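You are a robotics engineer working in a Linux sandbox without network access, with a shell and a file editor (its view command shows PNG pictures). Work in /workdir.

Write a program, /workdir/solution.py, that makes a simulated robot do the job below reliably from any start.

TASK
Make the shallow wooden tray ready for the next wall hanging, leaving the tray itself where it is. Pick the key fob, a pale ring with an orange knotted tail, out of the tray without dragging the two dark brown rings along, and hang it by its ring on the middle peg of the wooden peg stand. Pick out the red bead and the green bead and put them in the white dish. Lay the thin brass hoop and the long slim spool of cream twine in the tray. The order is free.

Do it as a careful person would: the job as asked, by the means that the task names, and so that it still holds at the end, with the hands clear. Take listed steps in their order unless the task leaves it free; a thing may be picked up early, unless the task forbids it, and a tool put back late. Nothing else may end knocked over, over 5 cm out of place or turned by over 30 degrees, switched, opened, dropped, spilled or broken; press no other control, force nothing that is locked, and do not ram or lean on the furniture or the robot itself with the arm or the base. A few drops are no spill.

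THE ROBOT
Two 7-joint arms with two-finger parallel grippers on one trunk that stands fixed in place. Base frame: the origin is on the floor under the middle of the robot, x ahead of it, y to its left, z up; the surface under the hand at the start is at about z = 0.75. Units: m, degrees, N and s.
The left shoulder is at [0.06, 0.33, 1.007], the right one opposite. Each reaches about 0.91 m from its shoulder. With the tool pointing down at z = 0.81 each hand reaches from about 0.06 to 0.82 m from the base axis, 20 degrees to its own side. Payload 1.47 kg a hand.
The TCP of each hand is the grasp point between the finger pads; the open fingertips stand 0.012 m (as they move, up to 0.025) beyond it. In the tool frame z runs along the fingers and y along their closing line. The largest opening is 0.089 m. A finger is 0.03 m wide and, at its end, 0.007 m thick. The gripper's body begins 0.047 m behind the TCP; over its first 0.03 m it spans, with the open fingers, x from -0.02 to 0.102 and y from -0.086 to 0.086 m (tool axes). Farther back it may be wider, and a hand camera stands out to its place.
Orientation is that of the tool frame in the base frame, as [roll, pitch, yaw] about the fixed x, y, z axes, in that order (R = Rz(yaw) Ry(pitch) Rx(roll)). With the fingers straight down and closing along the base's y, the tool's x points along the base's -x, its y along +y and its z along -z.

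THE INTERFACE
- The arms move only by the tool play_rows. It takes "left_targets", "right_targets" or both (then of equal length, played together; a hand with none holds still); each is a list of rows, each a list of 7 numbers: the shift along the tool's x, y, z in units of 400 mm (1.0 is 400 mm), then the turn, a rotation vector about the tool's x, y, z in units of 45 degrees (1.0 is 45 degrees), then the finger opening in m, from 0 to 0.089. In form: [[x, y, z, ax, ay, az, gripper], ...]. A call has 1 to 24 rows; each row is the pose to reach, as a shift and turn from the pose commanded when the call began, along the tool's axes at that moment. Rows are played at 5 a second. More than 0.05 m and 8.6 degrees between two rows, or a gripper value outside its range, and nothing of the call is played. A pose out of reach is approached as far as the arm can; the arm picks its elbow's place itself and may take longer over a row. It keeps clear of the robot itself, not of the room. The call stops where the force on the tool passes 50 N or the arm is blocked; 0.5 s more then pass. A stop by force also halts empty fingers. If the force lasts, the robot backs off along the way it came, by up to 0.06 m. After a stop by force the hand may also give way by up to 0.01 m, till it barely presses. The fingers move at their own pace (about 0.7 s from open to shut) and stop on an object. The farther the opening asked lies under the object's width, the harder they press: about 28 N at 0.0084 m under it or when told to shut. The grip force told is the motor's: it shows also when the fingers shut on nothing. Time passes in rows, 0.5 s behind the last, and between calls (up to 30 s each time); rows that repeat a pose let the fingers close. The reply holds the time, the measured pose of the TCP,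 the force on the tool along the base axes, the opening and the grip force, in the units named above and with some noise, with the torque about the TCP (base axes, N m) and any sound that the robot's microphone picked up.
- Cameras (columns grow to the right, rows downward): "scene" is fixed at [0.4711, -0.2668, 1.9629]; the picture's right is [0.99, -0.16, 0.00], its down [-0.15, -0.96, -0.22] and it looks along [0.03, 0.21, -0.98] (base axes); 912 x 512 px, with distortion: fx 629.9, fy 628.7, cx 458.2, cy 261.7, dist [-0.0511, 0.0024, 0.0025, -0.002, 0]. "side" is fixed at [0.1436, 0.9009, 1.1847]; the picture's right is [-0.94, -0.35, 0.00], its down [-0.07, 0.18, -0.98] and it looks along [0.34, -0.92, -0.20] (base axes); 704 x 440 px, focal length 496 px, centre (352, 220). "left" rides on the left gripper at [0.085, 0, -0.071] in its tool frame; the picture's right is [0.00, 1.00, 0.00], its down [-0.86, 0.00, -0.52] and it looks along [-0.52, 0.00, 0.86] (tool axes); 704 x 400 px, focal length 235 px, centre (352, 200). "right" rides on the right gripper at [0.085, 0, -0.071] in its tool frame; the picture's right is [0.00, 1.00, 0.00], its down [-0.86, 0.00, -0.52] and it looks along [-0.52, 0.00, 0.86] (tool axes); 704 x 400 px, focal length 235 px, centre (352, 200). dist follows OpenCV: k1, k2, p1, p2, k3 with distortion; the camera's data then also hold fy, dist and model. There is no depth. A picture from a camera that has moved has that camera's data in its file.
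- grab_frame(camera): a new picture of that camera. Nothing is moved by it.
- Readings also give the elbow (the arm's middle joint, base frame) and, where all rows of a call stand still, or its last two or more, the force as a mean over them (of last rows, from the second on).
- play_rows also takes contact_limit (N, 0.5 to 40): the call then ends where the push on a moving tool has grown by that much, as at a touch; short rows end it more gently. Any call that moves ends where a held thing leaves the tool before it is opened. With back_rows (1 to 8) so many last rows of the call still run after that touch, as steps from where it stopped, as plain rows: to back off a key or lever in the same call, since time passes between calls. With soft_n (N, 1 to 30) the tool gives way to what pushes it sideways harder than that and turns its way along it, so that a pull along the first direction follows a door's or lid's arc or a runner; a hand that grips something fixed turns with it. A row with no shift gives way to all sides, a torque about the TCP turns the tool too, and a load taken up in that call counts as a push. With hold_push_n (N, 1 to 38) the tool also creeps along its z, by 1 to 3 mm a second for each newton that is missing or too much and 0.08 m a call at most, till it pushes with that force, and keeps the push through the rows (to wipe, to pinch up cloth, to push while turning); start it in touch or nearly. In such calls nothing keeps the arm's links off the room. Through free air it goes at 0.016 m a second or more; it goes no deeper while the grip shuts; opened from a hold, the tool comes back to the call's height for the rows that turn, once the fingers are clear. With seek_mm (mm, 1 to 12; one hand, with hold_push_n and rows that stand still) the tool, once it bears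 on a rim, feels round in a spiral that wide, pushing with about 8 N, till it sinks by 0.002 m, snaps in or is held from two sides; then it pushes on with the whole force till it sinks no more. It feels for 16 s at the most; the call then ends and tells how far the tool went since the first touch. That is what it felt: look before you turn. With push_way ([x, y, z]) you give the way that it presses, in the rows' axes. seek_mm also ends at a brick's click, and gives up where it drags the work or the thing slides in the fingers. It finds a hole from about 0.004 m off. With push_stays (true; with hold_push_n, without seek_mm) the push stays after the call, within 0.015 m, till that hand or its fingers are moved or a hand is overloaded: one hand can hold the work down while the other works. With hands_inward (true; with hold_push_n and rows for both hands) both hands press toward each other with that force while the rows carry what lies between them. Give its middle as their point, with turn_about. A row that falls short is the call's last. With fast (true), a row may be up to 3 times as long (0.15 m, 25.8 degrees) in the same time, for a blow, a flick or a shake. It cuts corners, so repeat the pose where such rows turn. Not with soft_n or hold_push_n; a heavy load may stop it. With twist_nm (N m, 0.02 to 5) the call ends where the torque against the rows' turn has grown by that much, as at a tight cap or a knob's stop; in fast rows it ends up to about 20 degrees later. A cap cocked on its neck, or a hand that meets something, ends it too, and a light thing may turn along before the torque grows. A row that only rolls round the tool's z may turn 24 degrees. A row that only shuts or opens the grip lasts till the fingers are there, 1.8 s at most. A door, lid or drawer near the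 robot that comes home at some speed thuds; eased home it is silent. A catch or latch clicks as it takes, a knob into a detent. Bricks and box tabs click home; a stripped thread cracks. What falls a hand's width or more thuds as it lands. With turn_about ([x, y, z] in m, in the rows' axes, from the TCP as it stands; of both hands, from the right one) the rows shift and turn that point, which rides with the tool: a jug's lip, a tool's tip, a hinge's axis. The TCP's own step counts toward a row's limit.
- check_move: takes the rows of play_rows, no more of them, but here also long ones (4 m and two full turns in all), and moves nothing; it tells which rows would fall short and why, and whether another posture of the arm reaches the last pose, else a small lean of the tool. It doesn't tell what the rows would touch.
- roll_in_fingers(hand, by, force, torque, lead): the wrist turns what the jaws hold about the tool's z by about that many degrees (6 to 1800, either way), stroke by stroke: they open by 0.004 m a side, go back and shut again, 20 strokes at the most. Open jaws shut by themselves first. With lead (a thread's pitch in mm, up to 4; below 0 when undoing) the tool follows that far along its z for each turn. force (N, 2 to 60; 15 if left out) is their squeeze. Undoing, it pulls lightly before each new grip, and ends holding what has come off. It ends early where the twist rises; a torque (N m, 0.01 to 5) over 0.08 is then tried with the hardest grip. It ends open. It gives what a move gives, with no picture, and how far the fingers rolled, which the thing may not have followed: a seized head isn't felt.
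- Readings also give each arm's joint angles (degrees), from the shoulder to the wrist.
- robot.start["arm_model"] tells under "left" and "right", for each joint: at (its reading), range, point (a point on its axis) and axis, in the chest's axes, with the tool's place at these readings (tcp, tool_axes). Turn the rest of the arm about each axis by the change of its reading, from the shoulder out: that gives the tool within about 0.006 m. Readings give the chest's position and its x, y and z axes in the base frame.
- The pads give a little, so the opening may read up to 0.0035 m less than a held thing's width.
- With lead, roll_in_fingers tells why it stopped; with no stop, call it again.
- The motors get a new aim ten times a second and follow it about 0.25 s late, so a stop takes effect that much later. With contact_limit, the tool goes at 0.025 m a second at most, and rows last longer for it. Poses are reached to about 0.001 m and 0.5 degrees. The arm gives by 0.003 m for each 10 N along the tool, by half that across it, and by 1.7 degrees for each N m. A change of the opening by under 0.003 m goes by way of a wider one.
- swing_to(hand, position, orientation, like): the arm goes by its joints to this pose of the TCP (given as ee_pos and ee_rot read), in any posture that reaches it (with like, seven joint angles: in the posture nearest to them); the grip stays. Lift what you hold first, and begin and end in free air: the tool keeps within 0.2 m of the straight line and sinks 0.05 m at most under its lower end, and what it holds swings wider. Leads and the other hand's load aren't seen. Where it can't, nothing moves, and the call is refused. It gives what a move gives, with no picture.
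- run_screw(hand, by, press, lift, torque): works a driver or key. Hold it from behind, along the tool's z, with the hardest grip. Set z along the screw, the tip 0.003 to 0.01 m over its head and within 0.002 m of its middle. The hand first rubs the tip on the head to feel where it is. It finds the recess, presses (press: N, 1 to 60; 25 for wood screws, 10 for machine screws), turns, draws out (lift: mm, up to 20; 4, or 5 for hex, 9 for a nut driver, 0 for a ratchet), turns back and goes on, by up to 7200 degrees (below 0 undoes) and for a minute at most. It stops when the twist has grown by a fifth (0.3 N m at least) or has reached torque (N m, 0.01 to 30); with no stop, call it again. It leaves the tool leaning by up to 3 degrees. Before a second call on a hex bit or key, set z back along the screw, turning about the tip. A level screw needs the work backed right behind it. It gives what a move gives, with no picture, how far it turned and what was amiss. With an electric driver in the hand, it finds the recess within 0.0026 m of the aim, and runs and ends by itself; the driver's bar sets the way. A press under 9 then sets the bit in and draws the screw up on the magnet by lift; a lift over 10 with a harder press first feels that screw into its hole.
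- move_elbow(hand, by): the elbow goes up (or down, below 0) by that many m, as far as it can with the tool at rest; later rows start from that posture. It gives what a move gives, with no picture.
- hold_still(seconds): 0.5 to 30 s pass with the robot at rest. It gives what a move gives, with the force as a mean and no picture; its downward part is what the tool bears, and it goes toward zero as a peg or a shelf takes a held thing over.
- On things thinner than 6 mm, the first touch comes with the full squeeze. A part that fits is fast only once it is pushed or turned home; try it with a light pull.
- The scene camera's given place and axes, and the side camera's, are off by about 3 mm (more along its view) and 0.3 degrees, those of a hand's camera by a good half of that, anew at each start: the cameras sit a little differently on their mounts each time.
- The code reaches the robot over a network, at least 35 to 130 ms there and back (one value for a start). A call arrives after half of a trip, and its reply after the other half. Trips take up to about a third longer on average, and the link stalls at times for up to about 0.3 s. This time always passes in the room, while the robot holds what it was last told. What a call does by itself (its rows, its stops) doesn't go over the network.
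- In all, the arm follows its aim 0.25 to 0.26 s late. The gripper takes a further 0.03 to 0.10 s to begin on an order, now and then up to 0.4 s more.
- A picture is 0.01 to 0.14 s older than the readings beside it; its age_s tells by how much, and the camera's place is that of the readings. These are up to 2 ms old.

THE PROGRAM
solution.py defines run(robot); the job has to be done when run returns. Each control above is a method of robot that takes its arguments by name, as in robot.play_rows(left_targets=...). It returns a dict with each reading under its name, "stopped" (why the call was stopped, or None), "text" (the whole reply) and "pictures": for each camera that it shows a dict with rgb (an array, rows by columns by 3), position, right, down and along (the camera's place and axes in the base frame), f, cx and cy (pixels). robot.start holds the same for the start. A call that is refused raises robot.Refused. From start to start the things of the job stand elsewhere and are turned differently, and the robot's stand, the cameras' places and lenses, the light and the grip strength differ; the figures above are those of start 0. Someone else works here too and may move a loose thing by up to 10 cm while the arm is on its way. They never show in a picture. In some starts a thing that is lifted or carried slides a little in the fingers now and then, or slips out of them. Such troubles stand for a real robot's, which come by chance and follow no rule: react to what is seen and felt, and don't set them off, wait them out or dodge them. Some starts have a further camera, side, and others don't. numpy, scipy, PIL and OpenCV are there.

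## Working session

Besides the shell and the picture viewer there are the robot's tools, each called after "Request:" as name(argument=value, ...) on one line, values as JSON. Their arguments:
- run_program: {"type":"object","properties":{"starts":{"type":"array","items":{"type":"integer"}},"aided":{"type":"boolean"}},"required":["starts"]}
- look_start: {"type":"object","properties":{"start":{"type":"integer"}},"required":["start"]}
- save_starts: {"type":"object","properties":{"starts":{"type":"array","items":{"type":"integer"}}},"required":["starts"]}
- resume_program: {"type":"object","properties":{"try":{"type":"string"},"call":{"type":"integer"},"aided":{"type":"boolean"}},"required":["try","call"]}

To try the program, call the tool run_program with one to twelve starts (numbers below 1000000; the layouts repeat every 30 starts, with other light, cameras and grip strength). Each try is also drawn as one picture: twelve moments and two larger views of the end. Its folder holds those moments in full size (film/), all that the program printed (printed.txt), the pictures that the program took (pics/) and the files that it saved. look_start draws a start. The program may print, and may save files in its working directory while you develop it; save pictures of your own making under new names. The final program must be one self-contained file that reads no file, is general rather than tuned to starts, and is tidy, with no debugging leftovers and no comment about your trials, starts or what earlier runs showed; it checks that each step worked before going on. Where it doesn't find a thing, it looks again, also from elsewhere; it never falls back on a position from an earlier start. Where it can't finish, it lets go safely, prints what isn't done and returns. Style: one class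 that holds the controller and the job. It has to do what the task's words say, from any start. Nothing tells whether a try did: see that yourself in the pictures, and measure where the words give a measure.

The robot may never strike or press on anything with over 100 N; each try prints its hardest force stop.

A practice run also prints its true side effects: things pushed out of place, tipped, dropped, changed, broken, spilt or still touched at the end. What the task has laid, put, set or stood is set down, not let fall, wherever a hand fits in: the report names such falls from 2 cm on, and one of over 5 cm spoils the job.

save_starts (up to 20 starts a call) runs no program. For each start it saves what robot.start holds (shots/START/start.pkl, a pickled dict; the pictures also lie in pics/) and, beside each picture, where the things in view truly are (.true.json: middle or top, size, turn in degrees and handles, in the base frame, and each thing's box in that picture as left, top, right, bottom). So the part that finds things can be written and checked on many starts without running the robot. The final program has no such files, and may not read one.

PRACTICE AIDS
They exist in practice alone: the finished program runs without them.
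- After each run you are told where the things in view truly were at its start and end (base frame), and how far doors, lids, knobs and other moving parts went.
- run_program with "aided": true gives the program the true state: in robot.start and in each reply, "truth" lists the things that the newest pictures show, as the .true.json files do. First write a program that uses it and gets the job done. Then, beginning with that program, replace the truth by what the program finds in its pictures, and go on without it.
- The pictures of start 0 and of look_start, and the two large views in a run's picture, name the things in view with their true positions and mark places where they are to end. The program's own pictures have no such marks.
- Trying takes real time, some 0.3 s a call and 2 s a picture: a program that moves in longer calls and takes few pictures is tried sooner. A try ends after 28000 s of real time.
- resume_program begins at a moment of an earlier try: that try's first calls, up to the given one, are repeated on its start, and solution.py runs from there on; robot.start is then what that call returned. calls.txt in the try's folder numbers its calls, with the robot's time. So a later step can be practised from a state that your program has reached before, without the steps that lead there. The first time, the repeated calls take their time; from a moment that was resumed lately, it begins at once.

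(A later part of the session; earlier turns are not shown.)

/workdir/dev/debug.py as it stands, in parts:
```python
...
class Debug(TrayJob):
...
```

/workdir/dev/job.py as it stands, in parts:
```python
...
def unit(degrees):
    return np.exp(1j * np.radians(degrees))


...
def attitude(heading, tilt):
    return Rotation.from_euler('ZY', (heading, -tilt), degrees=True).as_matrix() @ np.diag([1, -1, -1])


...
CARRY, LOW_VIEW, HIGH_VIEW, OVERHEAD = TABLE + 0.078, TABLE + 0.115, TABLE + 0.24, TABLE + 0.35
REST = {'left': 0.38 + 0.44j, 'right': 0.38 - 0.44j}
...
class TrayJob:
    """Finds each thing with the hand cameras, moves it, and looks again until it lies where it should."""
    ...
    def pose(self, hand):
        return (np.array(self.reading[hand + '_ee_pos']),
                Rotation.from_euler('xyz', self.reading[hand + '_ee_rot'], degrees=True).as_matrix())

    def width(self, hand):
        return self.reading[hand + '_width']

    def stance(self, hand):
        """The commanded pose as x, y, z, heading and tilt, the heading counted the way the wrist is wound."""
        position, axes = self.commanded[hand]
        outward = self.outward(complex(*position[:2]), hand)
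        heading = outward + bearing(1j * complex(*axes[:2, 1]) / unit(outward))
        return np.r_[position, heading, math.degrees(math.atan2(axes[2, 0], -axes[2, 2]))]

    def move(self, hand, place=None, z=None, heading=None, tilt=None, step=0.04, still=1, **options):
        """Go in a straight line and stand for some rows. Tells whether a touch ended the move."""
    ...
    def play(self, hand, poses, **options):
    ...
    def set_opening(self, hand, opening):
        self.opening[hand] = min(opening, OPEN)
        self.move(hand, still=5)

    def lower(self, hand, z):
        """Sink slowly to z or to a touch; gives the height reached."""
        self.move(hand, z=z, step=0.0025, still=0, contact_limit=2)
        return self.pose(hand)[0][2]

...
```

```bash
cd /workdir; sed -n 330,620p dev/job.py
```

```text
    def outline(self, name):
        return self.things[name]['at'] + OUTLINES[name] * unit(self.things[name]['angle'])

    def inside(self, name, places, half):
        local = (places - self.things[name]['at']) / unit(self.things[name]['angle'])
        return (abs(local.real) < half[0]) & (abs(local.imag) < half[1])

    def ground(self, place):
        """The height of what a thing at this place lies on."""
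        if 'tray' in self.things and self.inside('tray', place, TRAY_INNER):
            return FLOOR
        if 'dish' in self.things and abs(place - self.things['dish']['at']) < DISH_RADIUS:
            return FLOOR
        return PLATE_TOP if self.inside('stand', place, (0.088, 0.16)) else TABLE

    def intrusion(self, place, gap):
        """The shift by which a place lies nearer than gap to the stand's front."""
        stand = self.things['stand']
        local = (place - stand['at']) / unit(stand['angle'])
        return max(local.real + gap, 0) * (abs(local.imag) < 0.27) * unit(stand['angle'])

    def nearer_hand(self, place):
        return 'left' if place.imag > 0.15 else 'right'

    def hand_for(self, name, place):
        """The dish and the peg are the right hand's work, as far as it reaches."""
        if kind(name) not in ('hoop', 'spool') and abs(place - self.shoulder['right']) < 0.7:
            return 'right'
        return self.nearer_hand(place)

    def outward(self, place, hand=None):
        return bearing(place - self.shoulder[hand or self.hand])

    def headings(self, place, first, spacing):
        """Evenly spaced headings, held to what the wrist can take at this place."""
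        outward = self.outward(place)
        return outward + np.clip(bearing(unit(np.arange(0, 360, spacing) + first - outward)), -WRIST_RANGE, WRIST_RANGE)

    @staticmethod
    def clearance(obstacles, places, enough):
        """The least distance of each row of places from the obstacles, counted up to enough."""
        tree = spatial.cKDTree(xyz(obstacles, 0))
        return np.minimum(tree.query(xyz(places, 0), distance_upper_bound=enough)[0].min(-1), enough)

    def room(self, obstacles, places, heading, opening, enough):
        """The room left round the fingers, and between the upper hand and the stand."""
        places = np.atleast_1d(places)[:, None]
        pads = opening / 2 + np.array([0, 0.011])
        fingers = grid(np.linspace(-0.015, 0.015, 5), np.r_[pads, -pads])
        body = np.r_[grid((-0.04, 0.04), (-0.09, -0.04, 0, 0.04, 0.09)), grid((0.08, 0.125), (-0.04, 0, 0.04))]
        stand = self.things['stand']
        posts = stand['at'] + grid((0, 0.022), (-0.136, -0.114, 0.114, 0.136)) * unit(stand['angle'])
        return np.minimum(self.clearance(obstacles, places + fingers * unit(heading), enough),
                          self.clearance(posts, places + body * unit(heading), enough + 0.03) - 0.03)

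    def obstacles(self, *ignored):
        return np.concatenate([self.outline(name) for name in self.things
                               if name not in ignored and not (name == 'fob' and self.on_peg)])

    def plan_grasp(self, name, near=None):
        """The heading and the side from which the fingers have the most room, with little turning."""
        thing, grip = self.things[name], GRIPS[kind(name)]
        obstacles, wish = self.obstacles(name), self.outward(thing['at']) if near is None else near
        headings = self.headings(thing['at'], thing['angle'], {'fob': 360, 'spool': 180}.get(name, 10))
        return max(((heading, offset) for heading in headings for offset in grip['offsets']),
                   key=lambda way: self.room(obstacles, thing['at'] - way[1] * unit(way[0]), way[0], grip['opening'], 0.015)[0]
                   - abs(way[0] - wish) * (1e-4 if name == 'spool' else 2e-5))

    def plan_spot(self, middles, contents, enough):
        """Where and how to set the held thing down, so that it and the opening fingers have room.

        The spool has to cross the hoop: with one end inside it, it still rests on the tray's floor.
        """
        name, offset = self.held['name'], self.held['offset']
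        obstacles = np.r_[self.obstacles('hoop'), contents]
        shape = OUTLINES[name] if name != 'hoop' else np.r_[OUTLINES[name], circle(0.03, count=12)]
        rings = [self.things[ring]['at'] for ring in DARK_RINGS if ring in self.things]
        plans = []
        for heading in self.headings(middles.mean(), 0, 4 if name == 'spool' else 15):
            way, places = unit(heading + self.held['angle']), middles - offset * unit(heading)
            worth = np.minimum(self.clearance(obstacles, middles[:, None] + shape * way, enough),
                               self.room(obstacles, places, heading, GRIPS[kind(name)]['release'], enough))
            if name == 'hoop' and rings:
                worth += 0.05 * abs(middles[:, None] - rings).min(1)
            elif name == 'spool' and 'hoop' in self.things:
                ends = middles[:, None] + np.array([-1, 1]) * SPOOL_HALF * way
                worth -= 0.05 * abs(ends - self.things['hoop']['at']).min(1)
            else:
                worth -= 0.01 * abs(middles - middles.mean())
            plans.append((worth.max() - 1e-5 * abs(heading - self.outward(middles.mean())), places[worth.argmax()], heading))
        return max(plans, key=lambda plan: plan[0])[1:]

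    # ------------------------------------------------------------------ moving

    def pose(self, hand):
        return (np.array(self.reading[hand + '_ee_pos']),
                Rotation.from_euler('xyz', self.reading[hand + '_ee_rot'], degrees=True).as_matrix())

    def width(self, hand):
        return self.reading[hand + '_width']

    def stance(self, hand):
        """The commanded pose as x, y, z, heading and tilt, the heading counted the way the wrist is wound."""
        position, axes = self.commanded[hand]
        outward = self.outward(complex(*position[:2]), hand)
        heading = outward + bearing(1j * complex(*axes[:2, 1]) / unit(outward))
        return np.r_[position, heading, math.degrees(math.atan2(axes[2, 0], -axes[2, 2]))]

    def move(self, hand, place=None, z=None, heading=None, tilt=None, step=0.04, still=1, **options):
        """Go in a straight line and stand for some rows. Tells whether a touch ended the move."""
        begin = self.stance(hand)
        wanted = ((None, None) if place is None else (place.real, place.imag)) + (z, heading, tilt)
        end = np.array([old if new is None else new for old, new in zip(begin, wanted)])
        count = math.ceil(max(math.dist(begin[:3], end[:3]) / step, math.dist(begin[3:], end[3:]) / 7.5))
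        way = [(q[:3], attitude(*q[3:])) for q in [*np.linspace(begin, end, count + 1)[1:], *[end] * still]]
        for first in range(0, len(way), 22):
            if self.play(hand, way[first:first + 22], **options):
                return True
        if not options and math.dist(self.pose(hand)[0], end[:3]) > 0.012:
            raise RuntimeError('the arm does not reach that far')
        return False

    def play(self, hand, poses, **options):
        position, axes = self.commanded[hand]
        rows = [np.r_[axes.T @ (point - position) / 0.4, Rotation.from_matrix(axes.T @ turn).as_rotvec(degrees=True) / 45,
                      self.opening[hand]].tolist() for point, turn in poses]
        self.reading = self.robot.play_rows(**{hand + '_targets': rows}, **options)
        stop, (position, axes) = self.reading['stopped'], self.pose(hand)
        if not stop and 'hold_push_n' not in options and math.dist(position, poses[-1][0]) < 0.012:
            position = (position + poses[-1][0]) / 2
            axes = Rotation.from_matrix([axes, poses[-1][1]]).mean().as_matrix()
        self.commanded[hand] = position, axes
        if self.held and stop and 'left the tool' in stop:
            self.forget_hold()
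            raise RuntimeError('it slipped out of the fingers')
        if self.held:
            self.check_hold()
        if stop and not ('contact_limit' in options and 'as was asked' in stop):
            raise RuntimeError(stop)
        return bool(stop)

    def set_opening(self, hand, opening):
        self.opening[hand] = min(opening, OPEN)
        self.move(hand, still=5)

    def lower(self, hand, z):
        """Sink slowly to z or to a touch; gives the height reached."""
        self.move(hand, z=z, step=0.0025, still=0, contact_limit=2)
        return self.pose(hand)[0][2]

    def travel(self, hand, place, z, heading, tilt):
        """Go over the things on the table, and come to rest."""
        if self.stance(hand)[2] < CARRY - 0.005:
            self.move(hand, z=CARRY, step=0.012)
        self.move(hand, place, z, heading, tilt, step=0.028 if self.held else 0.04, still=2)

    def use(self, hand):
        """Only one hand is out at a time."""
        if self.hand not in (hand, None):
            self.travel(self.hand, REST[self.hand], OVERHEAD, 0, 15)
        self.hand = hand
        return hand

    # ------------------------------------------------------------------ looking for things

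    def look(self, camera):
        return self.develop(camera, self.robot.grab_frame(camera=camera)['pictures'][camera])

    def view(self, target, z, tilt=25):
        """A picture that shows the target just over the fingers, taken clear of the stand."""
        target -= self.intrusion(target, 0.1)
        heading = self.outward(target)
        ahead, _, rise = attitude(0, tilt) @ CAMERA
        back = ahead + (z + rise - TRAY_RIM) * math.tan(math.radians(tilt - 15))
        if not self.held:
            self.opening[self.hand] = OPEN
        self.travel(self.hand, target - back * unit(heading), z, heading, tilt)
        return self.look(self.hand)

    def find(self, name, pic, near, half, ground=None):
        """Poses within half of near at which the picture may show the thing, the best first."""
        ground = self.ground(near) if ground is None else ground
        found = getattr(self, 'find_' + kind(name))(*([pic] if name == 'stand' else pic, near, half),
                                                    *([] if name == 'stand' else [ground]),
                                                    *name.split()[:-1])
        return [thing for thing in found if abs(thing['at'] - near) < 1.42 * half]

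    def spot(self, name, pic, near, half):
        """Note the thing's pose if the picture clearly shows it, and tell whether it does."""
        found = self.find(name, pic, near, half)
        seen = bool(found) and found[0]['score'] >= SURE[kind(name)]
        if seen:
            self.things[name] = found[0]
        return seen

    def guesses(self, name):
        """Places worth a close look: where the thing was, then what ever wider views suggest."""
        def hints(pics, near, half):
            found = sorted((thing for pic in pics for thing in self.find(name, pic, near, half)),
                           key=lambda thing: -thing['score'])
            return [thing['at'] for thing in found if thing['score'] > 0.4 * SURE[kind(name)]
                    and abs(thing['at'] - self.shoulder[self.nearer_hand(thing['at'])]) < 0.85][:3]

        if name in self.things:
            last = self.things[name]['at']
            yield last
            yield from hints([self.view(last, HIGH_VIEW)], last, 0.25)
        else:
            yield from hints(self.overview, WORK_MIDDLE, WORK_HALF)
        for lookout in LOOKOUTS:
            self.use(self.nearer_hand(lookout))
            self.opening[self.hand] = OPEN
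            self.travel(self.hand, lookout, OVERHEAD, 0, 30)
            yield from hints([self.look(self.hand)], WORK_MIDDLE, WORK_HALF)
        self.use(None)
        yield from hints([self.look('scene')], WORK_MIDDLE, WORK_HALF)

    def locate(self, name):
        """Search until the thing is seen from close by, and take stock of what lies round it."""
        for guess in self.guesses(name):
            for _ in range(3):
                self.use(self.hand_for(name, guess))
                pic = self.view(guess, LOW_VIEW)
                found = self.find(name, pic, guess, 0.12)
                if not found or found[0]['score'] < 0.6 * SURE[kind(name)]:
                    break
                if abs(found[0]['at'] - guess) > 0.04:
                    guess = found[0]['at']
                elif found[0]['score'] < SURE[kind(name)]:
                    break
                else:
                    self.things[name] = found[0]
                    return self.take_stock(pic, name)
        raise LookupError(f'the {name} is nowhere to be seen')

    def take_stock(self, pic, name):
        def close(other):
            return other in self.things and abs(self.things[other]['at'] - self.things[name]['at']) < 0.15

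        for vessel in ('dish', 'tray'):
            if vessel != name and close(vessel):
                self.spot(vessel, pic, self.things[vessel]['at'], 0.1)
        if close('tray'):
            self.find_rings(pic)
            for other in ('red bead', 'green bead', 'fob'):
                if other != name and (other not in self.things or close(other)):
                    self.spot(other, pic, self.things['tray']['at'], 0.12)

    # ------------------------------------------------------------------ pictures

    @staticmethod
    def project(pic, points):
        """Pixel columns and rows of points in the base frame."""
        rel = points - pic['position']
        depth = rel @ pic['along']
        x, y = (rel @ pic[axis] / np.maximum(depth, 0.01) for axis in ('right', 'down'))
        if 'dist' in pic:
            k1, k2, p1, p2, k3 = pic['dist']
            r2 = np.minimum(x * x + y * y, 2.0)
            gain = 1 + r2 * (k1 + r2 * (k2 + r2 * k3))
            x, y = (x * gain + 2 * p1 * x * y + p2 * (r2 + 2 * x * x),
                    y * gain + 2 * p2 * x * y + p1 * (r2 + 2 * y * y))
        columns = np.where(depth > 0.01, pic['f'] * x + pic['cx'] - 0.5, -1e4)
        return columns, pic.get('fy', pic['f']) * y + pic['cy'] - 0.5

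    def develop(self, camera, pic):
        """Add the picture's Lab colours and a mask of what the gripper leaves free."""
        pic = dict(pic, lab=cv2.cvtColor(pic['rgb'].astype(np.float32) / 255, cv2.COLOR_RGB2Lab),
                   free=np.ones(pic['rgb'].shape[:2], np.uint8))
        if camera in HANDS:
            position, axes = pic['tool'] = self.pose(camera)
            tip, pad = fingertip(self.width(camera)) + 0.002, self.width(camera) / 2 - 0.002
            profile = ((pad, tip), (pad + 0.012, tip), (pad + 0.024, -0.015), (pad, -0.05), (pad + 0.06, -0.05))
            for sides in ([(-1, 1)] if self.held else [(-1,), (1,)]):
                corners = np.array([(x, side * y, z) for side in sides for x in (-0.018, 0.018) for y, z in profile])
                pixels = np.stack(self.project(pic, position + corners @ axes.T), -1)
                cv2.fillConvexPoly(pic['free'], cv2.convexHull(np.int32(pixels)), 0)
            pic['free'][-40:] = 0
        return pic

    def top_view(self, pic, z, middle, half, step):
        """The picture resampled onto the level plane at height z: columns along x, rows along y."""
        line = np.arange(-round(half / step), round(half / step) + 1) * step
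        places = middle + line[None, :] + 1j * line[:, None]
        u, v = np.float32(self.project(pic, xyz(places, z)))
        return dict(places=places, step=step, seen=cv2.remap(pic['free'], u, v, cv2.INTER_NEAREST),
                    lab=cv2.remap(pic['lab'], u, v, cv2.INTER_LINEAR, borderMode=cv2.BORDER_REPLICATE))

    @staticmethod
    def sample(view, layer, places):
        cells = (np.atleast_1d(places) - view['places'][0, 0]) / view['step']
```

```bash
cd /workdir; sed -n 620,1000p dev/job.py; cat dev/debug.py; cat dev/exp1.py; cat dev/build.sh; cat dev/off.py; cat dev/pm.py
```

```text
        cells = (np.atleast_1d(places) - view['places'][0, 0]) / view['step']
        return ndimage.map_coordinates(layer, [cells.imag, cells.real], order=1)

    @staticmethod
    def slope(image):
        return (cv2.Sobel(image, -1, 1, 0) + 1j * cv2.Sobel(image, -1, 0, 1)) / 8

    def edges(self, lab, seen, blur=1.0, faint=1.5, spread=1.0):
        """Edge normals with doubled angle: length 1 on a clear edge of either sign, 0 on plain ground."""
        slope = self.slope(cv2.GaussianBlur(lab, (0, 0), blur))
        field = (slope ** 2).sum(-1) / ((abs(slope) ** 2).sum(-1) + faint ** 2)
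        return ndimage.gaussian_filter(field * cv2.erode(seen, np.ones((5, 5), np.uint8)), spread)

    @staticmethod
    def redness(lab):
        """About 40 on the red bead, 25 on the fob's tail, 10 on dark wood, 0 on other wood, -25 on green."""
        return (lab[..., 1] - 0.3 * np.where(lab[..., 1] > 0, abs(lab[..., 2]), 0)) * 70 / (lab[..., 0] + 16)

    @staticmethod
    def chroma(lab):
        return np.hypot(lab[..., 1], lab[..., 2]) * 70 / (lab[..., 0] + 16)

    @staticmethod
    def climb(score, first, steps):
        """Maximise score from first on; gives the parameters and their score."""
        simplex = np.vstack([np.zeros(len(first)), np.eye(len(first))])
        fit = optimize.minimize(lambda q: -score(first + q * steps), simplex[0], method='Nelder-Mead',
                                options=dict(initial_simplex=simplex, xatol=0.05, fatol=1e-3))
        return first + fit.x * steps, -fit.fun

    def match(self, view, layer, points, weights, angles=(0,), count=1):
        """The best poses of a weighted point pattern on a layer; on an edge layer weights are normals squared."""
        spin = 2 if np.iscomplexobj(layer) else 0
        layer, step = layer * view['seen'], view['step']
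        reach = int(abs(points).max() / step) + 2

        def sweep(angle, part):
            cells = np.round(points * unit(angle) / step) + reach * (1 + 1j)
            kernel = np.zeros((2 * reach + 1, 2 * reach + 1), np.float32)
            np.add.at(kernel, (cells.imag.astype(int), cells.real.astype(int)), part(weights * unit(spin * angle)))
            return cv2.filter2D(np.float32(part(layer)), -1, kernel, borderType=cv2.BORDER_CONSTANT)

        def score(pose):
            values = self.sample(view, layer, complex(*pose[:2]) + points * unit(pose[2]))
            return (values * np.conj(weights * unit(spin * pose[2]))).real.sum()

        maps = [sweep(angle, np.real) + (sweep(angle, np.imag) if spin else 0) for angle in angles]
        best, turn = np.max(maps, 0), np.argmax(maps, 0)
        peaks = np.flatnonzero(best == ndimage.maximum_filter(best, int(0.04 / step)))
        found = []
        for peak in peaks[np.argsort(-best.flat[peaks])[:count]]:
            place = view['places'].flat[peak]
            (x, y, angle), value = self.climb(score, np.array([place.real, place.imag, angles[turn.flat[peak]]]),
                                              np.array([step, step, 1.5]))
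            seen = np.average(self.sample(view, view['seen'], x + 1j * y + points * unit(angle)), weights=abs(weights))
            found.append(dict(at=x + 1j * y, angle=angle, evidence=value, score=value / max(seen, 0.7)))
        return sorted(found, key=lambda thing: -thing['evidence'])

    def match_circles(self, view, radii, count=1, faint=1.5):
        points = circle(*radii)
        return self.match(view, self.edges(view['lab'], view['seen'], faint=faint), points,
                          (points / abs(points)) ** 2 / len(points), count=count)

    def match_lines(self, pic, field, points, tangents):
        """How well lines in space (the last axis but one) lie along the edges of a picture."""
        u, v = self.project(pic, points)
        u2, v2 = self.project(pic, points + 1e-3 * tangents)
        normals = 1j * np.exp(1j * np.arctan2(v2 - v, u2 - u))
        agree = (ndimage.map_coordinates(field, [v, u], order=1) * np.conj(normals) ** 2).real
        return agree.mean(-1) / np.maximum(ndimage.map_coordinates(pic['free'], [v, u], order=0).mean(-1), 0.7)

    # ------------------------------------------------------------------ recognising things

    def find_tray(self, pic, near, half, ground):
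        view = self.top_view(pic, TRAY_RIM, near, half + 0.15, 0.002 if half < 0.2 else 0.003)
        points = np.r_[rectangle(TRAY_OUTER), rectangle(TRAY_INNER)]
        return self.match(view, self.edges(view['lab'], view['seen']), points,
                          np.repeat([-1, 1, -1, 1], 48) / len(points) + 0j, np.arange(0, 180, 3), 3)

    def find_dish(self, pic, near, half, ground):
        view = self.top_view(pic, DISH_RIM, near, half + 0.09, 0.002)
        grey = np.float32(self.chroma(view['lab']) < 15)
        return [dish for dish in self.match_circles(view, [DISH_RADIUS], 3)
                if self.sample(view, grey, dish['at'] + circle(0.07)).mean() > 0.5]

    def dish_contents(self, pic):
        """Places in the dish that are not seen to be white."""
        dish = self.things['dish']['at']
        view = self.top_view(pic, FLOOR + BEAD_RADIUS, dish, DISH_FLAT, 0.0015)
        lab, within = view['lab'], abs(view['places'] - dish) < DISH_FLAT
        white = np.median(lab[within], 0)
        taken = (self.chroma(lab - white * (0, 1, 1)) > 9) | (lab[..., 0] < 0.4 * white[0]) | (view['seen'] == 0)
        return view['places'][within & ndimage.binary_opening(taken, iterations=2)]

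    def find_rings(self, pic):
        """Note the two dark rings in the tray."""
        view = self.top_view(pic, FLOOR + RING_TUBE, self.things['tray']['at'], 0.16, 0.001)
        light = cv2.GaussianBlur(np.log(view['lab'][..., 0] + 8), (0, 0), 1.5)
        size = np.ones((17, 17), np.uint8)
        dark = np.clip(cv2.morphologyEx(light, cv2.MORPH_BLACKHAT, size) / 0.4, 0, 1)
        found = [(name, ring) for name, radius in DARK_RINGS.items() for ring in
                 self.match(view, dark, circle(radius, radius - 0.01, radius + 0.01), np.repeat([1, -0.5, -0.5], 72) / 72, count=2)]
        noted = {}
        for name, ring in sorted(found, key=lambda pair: -pair[1]['score']):
            if ring['score'] > SURE['ring'] and all(abs(ring['at'] - other['at']) > 0.03 for other in noted.values()):
                noted.setdefault(name, ring)
        self.things.update(noted)

    def find_hoop(self, pic, near, half, ground):
        view = self.top_view(pic, ground + 0.002, near, half + 0.07, 0.001 if half < 0.2 else 0.002)
        yellow = cv2.GaussianBlur(view['lab'][..., 2] - 2 * view['lab'][..., 1], (0, 0), 1)
        size = 2 * round(0.006 / view['step']) + 1
        wire = np.clip(cv2.morphologyEx(yellow, cv2.MORPH_TOPHAT, np.ones((size, size), np.uint8)) / 8 - 0.25, 0, 1)
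        return self.match(view, cv2.GaussianBlur(wire, (0, 0), 1), circle(*HOOP_RADIUS + np.array([0, -0.007, 0.007])),
                          np.repeat([1, -0.5, -0.5], 72) / 72, count=2)

    def find_bead(self, pic, near, half, ground, colour):
        view = self.top_view(pic, ground + 0.011, near, half + 0.03, 0.001 if half < 0.2 else 0.002)
        red = cv2.GaussianBlur(self.redness(view['lab']), (0, 0), 1)
        paint = np.clip((red - 20) / 12 if colour == 'red' else (-red - 8) / 8, 0, 1) * (view['lab'][..., 0] > 8)
        found = self.match(view, paint, circle(0.005, 0.009, 0.026), np.repeat([0.5, 0.5, -2], 72) / 72, count=2)
        for bead in found:
            cells = view['places'][(paint > 0.5) & (abs(view['places'] - bead['at']) < 0.024)]
            if len(cells) > 5:
                middle = cv2.minAreaRect(np.float32(xyz(cells, 0)[:, :2] * 1000))[0]
                bead['at'] = complex(*middle) / 1000
        return found

    def find_fob(self, pic, near, half, ground):
        """The pose is the ring's middle and the way from the tail to the ring."""
        view = self.top_view(pic, ground + 0.005, near, half + 0.12, 0.001 if half < 0.2 else 0.002)
        orange = cv2.GaussianBlur(np.clip((self.redness(view['lab']) - 9) / 8, 0, 1), (0, 0), 0.002 / view['step'])
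        along = np.linspace(-0.038, 0.038, 20)
        points = np.r_[grid(along, (-0.004, 0.004)), grid(along, (-0.016, 0.016))]
        found = []
        for tail in self.match(view, orange, points, np.repeat([1, -1], 40) / 40, np.arange(0, 180, 6), 3):
            for end in (-1, 1):
                guess = tail['at'] + end * (TAIL_END + RING_RADIUS - RING_TUBE) / 2 * unit(tail['angle'])
                spot = self.top_view(pic, ground + 0.005, guess, 0.042, 0.001)
                ring = self.match_circles(spot, (RING_RADIUS - RING_TUBE, RING_RADIUS + RING_TUBE), faint=1.0)[0]
                if np.median(self.sample(spot, self.redness(spot['lab']), ring['at'] + circle(RING_RADIUS))) < 5:
                    found.append(dict(at=ring['at'], angle=bearing(ring['at'] - tail['at']),
                                      score=math.sqrt(max(tail['score'], 0) * max(ring['score'], 0))))
        return sorted(found, key=lambda thing: -thing['score'])

    def find_held_ring(self, pic):
        """The middle of the held fob's ring in the tool frame. The grip narrows the ring as it does the tail."""
        position, axes = pic['tool']
        rims = circle(RING_RADIUS - RING_TUBE, RING_RADIUS + RING_TUBE)
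        narrow = (1, min(self.width(self.hand) / TAIL_WIDTH, 1), 1)
        points, tangents = xyz(rims, 0) * narrow, xyz(1j * rims / abs(rims), 0) * narrow

        def score(field, middles):
            return self.match_lines(pic, field, position + (middles[..., None, :] + points) @ axes.T, tangents @ axes.T)

        coarse, fine = (self.edges(pic['lab'], pic['free'], blur, faint, blur) for blur, faint in ((3.0, 0.5), (1.5, 0.8)))
        middles = np.mgrid[0.02:0.08:0.002, -0.016:0.017:0.002, -0.005:0.046:0.005].reshape(3, -1).T
        middle = middles[score(coarse, middles).argmax()]
        for field in (coarse, fine):
            middle, value = self.climb(lambda q: score(field, q), middle, np.array([0.001, 0.001, 0.002]))
        if value < 0.25:
            self.put_back()
            raise RuntimeError('the ring does not stand upright over the fingers')
        return middle

    def tail_under_peg(self, pic):
        """How clearly a narrow orange strip hangs under the middle peg."""
        stand, orange = self.things['stand'], np.float32(self.redness(pic['lab']) > 11)
        places = stand['at'] + (np.arange(-0.014, 0.015, 0.002)[:, None] + (0, -0.025, 0.025)) * 1j * unit(stand['angle'])
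        u, v = self.project(pic, xyz(places[..., None] - 0.03 * unit(stand['angle']), PEG_HEIGHT - np.linspace(0.05, 0.11, 30)))
        return (ndimage.map_coordinates(orange, [v, u], order=1).mean(-1) @ (1, -0.5, -0.5)).max()

    def find_spool(self, pic, near, half, ground):
        """The spool is a bar of cream windings that run across it; they are too fine to be seen from afar."""
        if pic['position'][2] > TABLE + 0.3:
            return self.find_cord_heaps(pic, near, half)
        view = self.top_view(pic, ground + 0.028, near, half + 0.1, 0.0007)
        light, soft = view['lab'][..., 0], cv2.GaussianBlur(view['lab'], (0, 0), 2.5)
        cream = (self.chroma(soft) < 16) & (soft[..., 0] > 0.4 * ndimage.maximum_filter(soft[..., 0], 31))
        slope = self.slope(cv2.GaussianBlur(light - soft[..., 0], (0, 0), 0.7)) * ndimage.minimum_filter(cream, 7)
        stripes = ndimage.gaussian_filter(slope ** 2, 3.5) / (ndimage.gaussian_filter(abs(slope) ** 2, 3.5) + 1.5)
        stripes = (stripes / np.maximum(abs(stripes), 0.5))[::3, ::3]
        view = dict(places=view['places'][::3, ::3], seen=view['seen'][::3, ::3], step=3 * view['step'])
        along, across = np.linspace(-0.074, 0.074, 38), np.linspace(-0.011, 0.011, 5)
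        parts = ((grid(along, across), 1.0), (grid(0.8 * along, (-0.022, -0.018, 0.018, 0.022)), -0.3),
                 (grid((-0.092, -0.085, 0.085, 0.092), across), -0.15))
        return self.match(view, stripes, np.concatenate([points for points, _ in parts]),
                          np.concatenate([np.full(len(points), weight / len(points)) for points, weight in parts]),
                          np.arange(0, 180, 6), 2)

    def find_cord_heaps(self, pic, near, half):
        """Places that look like bunched cream cord; they are hints and never count as a sighting."""
        view = self.top_view(pic, TABLE + 0.02, near, half, 0.003)
        light = view['lab'][..., 0]
        grain = abs(light - cv2.medianBlur(light, 5)) + abs(light - cv2.GaussianBlur(light, (0, 0), 2))
        cream = (self.chroma(view['lab']) < 20) & (cv2.GaussianBlur(light, (0, 0), 3) > 30)
        heap = cv2.GaussianBlur(np.minimum(grain, 8) * cv2.erode(cream * view['seen'], np.ones((5, 5))), (0, 0), 8)
        peaks = np.flatnonzero((heap == ndimage.maximum_filter(heap, 50)) & (heap > 1))
        return [dict(at=view['places'].flat[peak], angle=0, score=SURE['spool'] * (0.4 + heap.flat[peak] / 16))
                for peak in peaks[np.argsort(-heap.flat[peaks])]]

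    def find_stand(self, pics, near, half):
        """The pose is the root of the middle peg and the way from its tip to its root."""
        low, high = TABLE + 0.361, TABLE + 0.406
        lines = [((0, -0.15, z), (0, 0.15, z), 16) for z in (low, high)]
        lines += [((x, -0.16, PLATE_TOP), (x, 0.16, PLATE_TOP), 8) for x in (-0.088, 0.072)]
        for s in (-1, 1):
            lines += [((0, s * 0.15, low), (0, s * 0.15, high), 10),
                      ((-0.088, s * 0.16, PLATE_TOP), (0.072, s * 0.16, PLATE_TOP), 6),
                      ((0, s * 0.136, PLATE_TOP), (0, s * 0.136, low), 12),
                      ((0.022, s * 0.114, PLATE_TOP), (0.022, s * 0.114, low), 12)]
        points = np.vstack([np.linspace(a, b, count + 2)[1:-1] for a, b, count in lines])
        tangents = np.vstack([np.tile(np.subtract(b, a) / math.dist(a, b), (count, 1)) for a, b, count in lines])

        def score(fields, places, angle):
            body, ways = (xyz((v[:, 0] + 1j * v[:, 1]) * unit(angle), v[:, 2]) for v in (points, tangents))
            return np.mean([self.match_lines(pic, field, xyz(places, 0)[..., None, :] + body, ways)
                            for pic, field in zip(pics, fields)], 0)

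        coarse, fine = ([self.edges(pic['lab'], pic['free'], blur, faint, blur) for pic in pics]
                        for blur, faint in ((2.0, 0.7), (1.0, 1.5)))
        line = np.arange(-half, half + 1e-6, 0.008 if half > 0.05 else 0.003)
        places, angles = near + grid(line, line), np.arange(-30, 31, 6)
        scores = np.array([score(coarse, places, angle) for angle in angles])
        found = []
        for turn, cell in zip(*np.unravel_index(np.argsort(-scores, None)[:6], scores.shape)):
            pose = np.array([places[cell].real, places[cell].imag, angles[turn]])
            for fields in (coarse, fine):
                pose, value = self.climb(lambda q: score(fields, complex(*q[:2]), q[2]), pose, np.array([0.003, 0.003, 2]))
            found.append(dict(at=complex(*pose[:2]), angle=pose[2], score=value))
        return sorted(found, key=lambda thing: -thing['score'])


def run(robot):
    TrayJob(robot).run()


# ---- development wrapper (not part of the final program)
import pickle, time, traceback, glob, os
NAMES = {'tray': 'ring tray', 'dish': 'bead dish', 'stand': 'middle peg', 'hoop': 'brass hoop', 'spool': 'twine spool',
         'fob': 'knotted key fob', 'red bead': 'wooden bead', 'green bead': 'wooden bead',
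         'large ring': 'large wooden ring', 'small ring': 'small wooden ring'}


def true_pose(truth, name, near):
    c = []
    for t in truth or []:
        if t['name'] == NAMES[name] and ('centre' in t or name == 'stand'):
            p = t.get('centre', t.get('top'))
            at, ang = complex(*p[:2]), t.get('yaw', 0)
            if name == 'stand': at, ang = at + 0.033, 0
            if name == 'fob': ang += 90; at += 0.041 * unit(ang)
            c.append((at, ang, p[2]))
    return min(c, key=lambda q: abs(q[0] - near)) if c else None


class Debug(TrayJob):
    count = 0
    log = []
    seen_truth = {}

    def note_truth(self, truth, tag):
        for t in truth or []:
            if 'centre' in t and t['name'] in NAMES.values() and t['name'] != 'wooden bead':
                old = self.seen_truth.get(t['name'])
                if old and math.dist(old, t['centre']) > 0.003 and not (self.held and NAMES[self.held['name']] == t['name']):
                    print('   TRUTH', tag, t['name'], old, '->', t['centre'], 'yaw', t.get('yaw'), 'tilt', t.get('tilt'))
                self.seen_truth[t['name']] = t['centre']

    def develop(self, camera, pic):
        pic = super().develop(camera, pic)
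        pic['n'], pic['truth'] = camera, self.robot.start.get('truth')
        return pic

    def look(self, camera):
        r = self.robot.grab_frame(camera=camera)
        pic = self.develop(camera, r['pictures'][camera])
        self.count += 1
        pic['n'], pic['truth'] = self.count, r.get('truth')
        self.note_truth(pic['truth'], f'pic {self.count}')
        keep = {k: v for k, v in pic.items() if k not in ('lab', 'rgb', 'free')}
        keep.update(camera=camera, width=self.width(camera) if camera in HANDS else None, held=self.held and dict(self.held),
                    things=dict(self.things), png=cv2.imencode('.png', pic['rgb'][..., ::-1])[1])
        pickle.dump(keep, open(f'v{self.count:03d}.pkl', 'wb'))
        print(f'  pic {self.count} {camera}')
        return pic

    def err(self, name, pic, thing):
        t = true_pose(pic['truth'], name, thing['at'])
        if not t: return f"{thing['at']:.3f} a={thing['angle']:.0f} s={thing['score']:.2f}"
        e = (thing['at'] - t[0]) * 1000
        return f"e=({e.real:.1f},{e.imag:.1f}) a={thing['angle']:.0f}/{t[1]:.0f} s={thing['score']:.2f}"

    def find(self, name, pic, near, half, ground=None):
        t0 = time.process_time()
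        found = super().find(name, pic, near, half, ground)
        self.log.append((pic['n'], name, near, half, self.ground(near) if ground is None else ground))
        pickle.dump(self.log, open('finds.pkl', 'wb'))
        print(f"    find {name} in {pic['n']} half {half}:", ' | '.join(self.err(name, pic, f) for f in found[:2]), f'{time.process_time() - t0:.1f}s')
        return found

    def find_rings(self, pic):
        super().find_rings(pic)
        print('    rings', [self.err(n, pic, self.things[n]) for n in DARK_RINGS if n in self.things])

    def find_held_ring(self, pic):
        ring = super().find_held_ring(pic)
        print('    held ring', np.round(ring * 1000, 1), [(t['centre'], t.get('yaw'), t.get('tilt')) for t in pic['truth'] or [] if t['name'] == NAMES['fob']])
        return ring

    def tail_under_peg(self, pic):
        v = super().tail_under_peg(pic)
        print(f'    tail {v:.2f}')
        return v

    def play(self, hand, poses, **options):
        try:
            return super().play(hand, poses, **options)
        finally:
            r = self.reading
            e = (self.pose(hand)[0] - poses[-1][0]) * 1000
            print(f"  t={r['t']:.1f} {hand[0]} n={len(poses)} {np.round(self.stance(hand), 3).tolist()} e={np.round(e, 1).tolist()} w={r[hand + '_width']} F={r[hand + '_force']} j7={r[hand + '_joint angles'][6]}",
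                  options or '', (r['stopped'] or '')[:90], r.get('sound') or r.get('sounds') or '')
            if 'heard' in r['text'] or 'sound' in r['text']: print('   ', [l for l in r['text'].splitlines() if 'heard' in l or 'sound' in l])

    def put_away(self, name):
        print('==', name)
        return super().put_away(name)

    def survey(self):
        self.note_truth(self.robot.start.get('truth'), 'start')
        super().survey()


def run(robot):
    for f in glob.glob('v[0-9][0-9][0-9].pkl'): os.remove(f)
    Debug(robot).run()


def run(robot):
    J = Debug.__new__(Debug)
    J.robot, J.reading = robot, robot.start
    J.shoulder = {'left': 0.06 + 0.33j, 'right': 0.06 - 0.33j}
    J.commanded = {hand: J.pose(hand) for hand in HANDS}
    J.opening = {'left': OPEN, 'right': 0}
    J.hand, J.held, J.things, J.on_peg = 'right', None, {}, False
    h = 'right'
    J.play = lambda *a, **k: TrayJob.play(J, *a, **k)
    def show():
        p = J.robot.grab_frame(camera='right')
        t = [t for t in p['truth'] if t['name'] == 'brass hoop'][0]
        print('    ', t['centre'], t['yaw'], t.get('tilt'), J.reading['right_grip_force'], J.width(h))
        return complex(*t['centre'][:2])
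    J.opening[h] = 0.02
    for heading, press, slide, shut, keep in TRIALS:
        c = show()
        g = c - (0.059j + slide) * unit(heading)
        J.opening[h] = 0.02
        J.move(h, g, 0.795, heading, 0)
        J.lower(h, 0.767)
        J.move(h, still=4, hold_push_n=press)
        J.opening[h] = shut
        J.move(h, still=5, **(dict(hold_push_n=press) if keep else {}))
        print('grip', heading, press, slide, shut, keep, J.pose(h)[0], J.width(h), J.reading['right_grip_force'], J.reading['right_force'])
        n = 0
        try:
            J.move(h, z=0.79, step=0.006)
            print('   lifted', J.width(h), J.reading['right_grip_force'])
            for n in range(4):
                ys = np.r_[np.linspace(J.stance(h)[1], -0.22, 7)[1:], np.linspace(-0.22, -0.38, 7)[1:], np.linspace(-0.38, -0.22, 7)[1:], -0.24, -0.26, -0.28, -0.3]
                J.play(h, [(np.array([np.interp(k, (0, 6), (J.stance(h)[0], 0.44)), y, 0.79]), attitude(heading, 0)) for k, y in enumerate(ys)])
            show()
            J.lower(h, 0.767)
            J.set_opening(h, 0.015)
            J.move(h, z=0.795, step=0.012)
            print('   HELD')
        except RuntimeError as e:
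            print('   SLIP in leg', n, J.pose(h)[0], str(e)[:60])
TRIALS = [(0, 5, 0, 0.004, 0), (8, 5, 0, 0.004, 0), (0, 5, 0, 0.002, 0), (0, 28, 0, 0, 1), (8, 28, 0, 0, 1), (0, 5, 0.009, 0, 0), (8, 5, -0.009, 0, 0), (80, 5, 0, 0, 0), (88, 5, 0, 0, 0)]
#!/bin/sh
cd /workdir/dev && if [ "$1" = final ]; then cp job.py ../solution.py; else cat job.py debug.py > ../solution.py; fi; python3 -m py_compile ../solution.py && rm -rf ../__pycache__
import sys, pickle, glob, time
sys.path.insert(0,'/workdir/dev')
from data import *
import importlib, job
from job import *
class Off(TrayJob):
    def __init__(self): self.things={}; self.held=None; self.hand='right'; self.on_peg=False; self.shoulder={'left':0.06+0.33j,'right':0.06-0.33j}
    def pose(self,hand): return self._tool[0],self._tool[1]
    def width(self,hand): return self._tool[2]
    def put_back(self): pass
J=Off()
def old(n,w=0.089,held=None):
    d=pickle.load(open(n,'rb')); p=d['pic']
    y=p['right']; z=0.518*-p['down']+0.855*p['along']; z=np.cross(np.cross(y,z),y); z/=np.linalg.norm(z); x=np.cross(y,z); R=np.c_[x,y,z]
    J._tool=(p['position']-R@[0.0853,0,-0.0704],R,w); J.held=held; return J.develop('left',p)
def new(n):
    d=pickle.load(open(n,'rb')); d['rgb']=cv2.imdecode(d['png'],1)[...,::-1].copy()
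    if d['camera']!='scene': J._tool=(*d['tool'],d['width']); J.hand=d['camera']
    J.held=d['held']; J.things=dict(d['things'])
    return J.develop(d['camera'],d)
def show(f,t): return ' '.join(f"({(g['at']-t).real*1000:.1f},{(g['at']-t).imag*1000:.1f}) {g['angle']:.1f} s={g['score']:.2f}" for g in f[:2])
import sys, pickle, cv2, glob
from mont import mont
run=glob.glob(f'/workdir/runs/{int(sys.argv[1]):03d}_*')[0]
ns=[int(a) for a in sys.argv[4:]]
mont([cv2.imdecode(pickle.load(open(f'{run}/v{n:03d}.pkl','rb'))['png'],1) for n in ns],'/workdir/dev/m1.png',int(sys.argv[2]),float(sys.argv[3]),ns)
```

```bash
cd /workdir; cat > dev/exp2.py <<'EOF'


def run(robot):
    J = Debug(robot)
    h = J.hand = 'right'
    J.play = lambda *a, **k: TrayJob.play(J, *a, **k)
    def show():
        p = J.robot.grab_frame(camera='right')
        t = [t for t in p['truth'] if t['name'] == 'brass hoop'][0]
        print('    ', t['centre'], t['yaw'], t.get('tilt'), J.reading['right_grip_force'], J.width(h))
        return complex(*t['centre'][:2])
    J.move(h, REST[h], OVERHEAD, 0, 15)
    J.move(h, 0.4 - 0.3j, 0.9, 0, 0)
    for heading, press, slide, shut in [(0, 5, 0, 0), (8, 5, 0, 0)]:
        c = show()
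        g = c - (0.059j + slide) * unit(heading)
        J.opening[h] = 0.02
        J.move(h, g, 0.82, heading, 0)
        J.move(h, g, 0.795, heading, 0, step=0.012)
        J.lower(h, 0.767)
        J.move(h, still=4, hold_push_n=press)
        J.opening[h] = shut
        J.move(h, still=5)
        print('grip', heading, press, slide, shut, J.pose(h)[0], J.width(h), J.reading['right_grip_force'], J.reading['right_force'])
        n = 0
        try:
            J.move(h, z=0.79, step=0.006)
            print('   lifted', J.width(h), J.reading['right_grip_force'])
            for n in range(3):
                ys = np.r_[np.linspace(J.stance(h)[1], -0.3, 9)[1:], np.linspace(-0.3, -0.45, 7)[1:], np.linspace(-0.45, -0.3, 7)[1:]]
                J.play(h, [(np.array([np.interp(k, (0, 7), (J.stance(h)[0], 0.42)), y, 0.79]), attitude(heading, 0)) for k, y in enumerate(ys)])
                print('   leg', J.width(h))
            show()
            J.lower(h, 0.767)
            J.set_opening(h, 0.015)
            J.move(h, z=0.82, step=0.012)
            print('   HELD')
        except RuntimeError as e:
            print('   SLIP in leg', n, J.pose(h)[0], str(e)[:60])
            J.move(h, z=0.82, step=0.012)
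EOF
cat dev/job.py dev/debug.py dev/exp2.py > solution.py; cat runs/010*/printed.txt | head -60
```

```text
     [0.436, -0.297, 0.752] -6.0 0 0.0 0.0198
grip 0 5 0 0.004 0 [ 0.4365 -0.3556  0.775 ] 0.0073 9.4 [1.4, 0.0, 3.0]
   lifted 0.0073 9.5
   SLIP in leg 2 [ 0.4389 -0.3445  0.7899] stopped in row 12 (right hand): the held thing left the tool
     [0.44, -0.264, 0.752] -9.0 0 0.0 0.0032
grip 8 5 0 0.004 0 [ 0.4485 -0.3196  0.7748] 0.0053 3.9 [-1.1, -0.2, 2.2]
   lifted 0.0053 4.1
   SLIP in leg 1 [ 0.4394 -0.2294  0.7904] stopped in row 7 (right hand): the held thing left the tool;
     [0.433, -0.182, 0.752] -8.0 0 0.0 0.0039
grip 0 5 0 0.002 0 [ 0.4336 -0.2416  0.7755] 0.0067 26.3 [0.7, 0.2, -0.8]
   SLIP in leg 0 [ 0.4341 -0.242   0.7869] stopped in row 4 (right hand): the held thing left the tool;
     [0.436, -0.184, 0.752] -12.0 0 0.0 0.0022
Traceback (most recent call last):
  File "solution.py", line 982, in run
    J.move(h, still=5, **(dict(hold_push_n=press) if keep else {}))
    ~~~~~~^^^^^^^^^^^^^^^^^^^^^^^^^^^^^^^^^^^^^^^^^^^^^^^^^^^^^^^^^
  File "solution.py", line 446, in move
    if self.play(hand, way[first:first + 22], **options):
       ~~~~~~~~~^^^^^^^^^^^^^^^^^^^^^^^^^^^^^^^^^^^^^^^^
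  File "solution.py", line 967, in <lambda>
    J.play = lambda *a, **k: TrayJob.play(J, *a, **k)
                             ~~~~~~~~~~~~^^^^^^^^^^^^
  File "solution.py", line 468, in play
    raise RuntimeError(stop)
RuntimeError: stopped in row 1 (right hand): the force on the tool passed its limit at 50 N (the readings are from after the stop); the commanded pose is now the measured one
```

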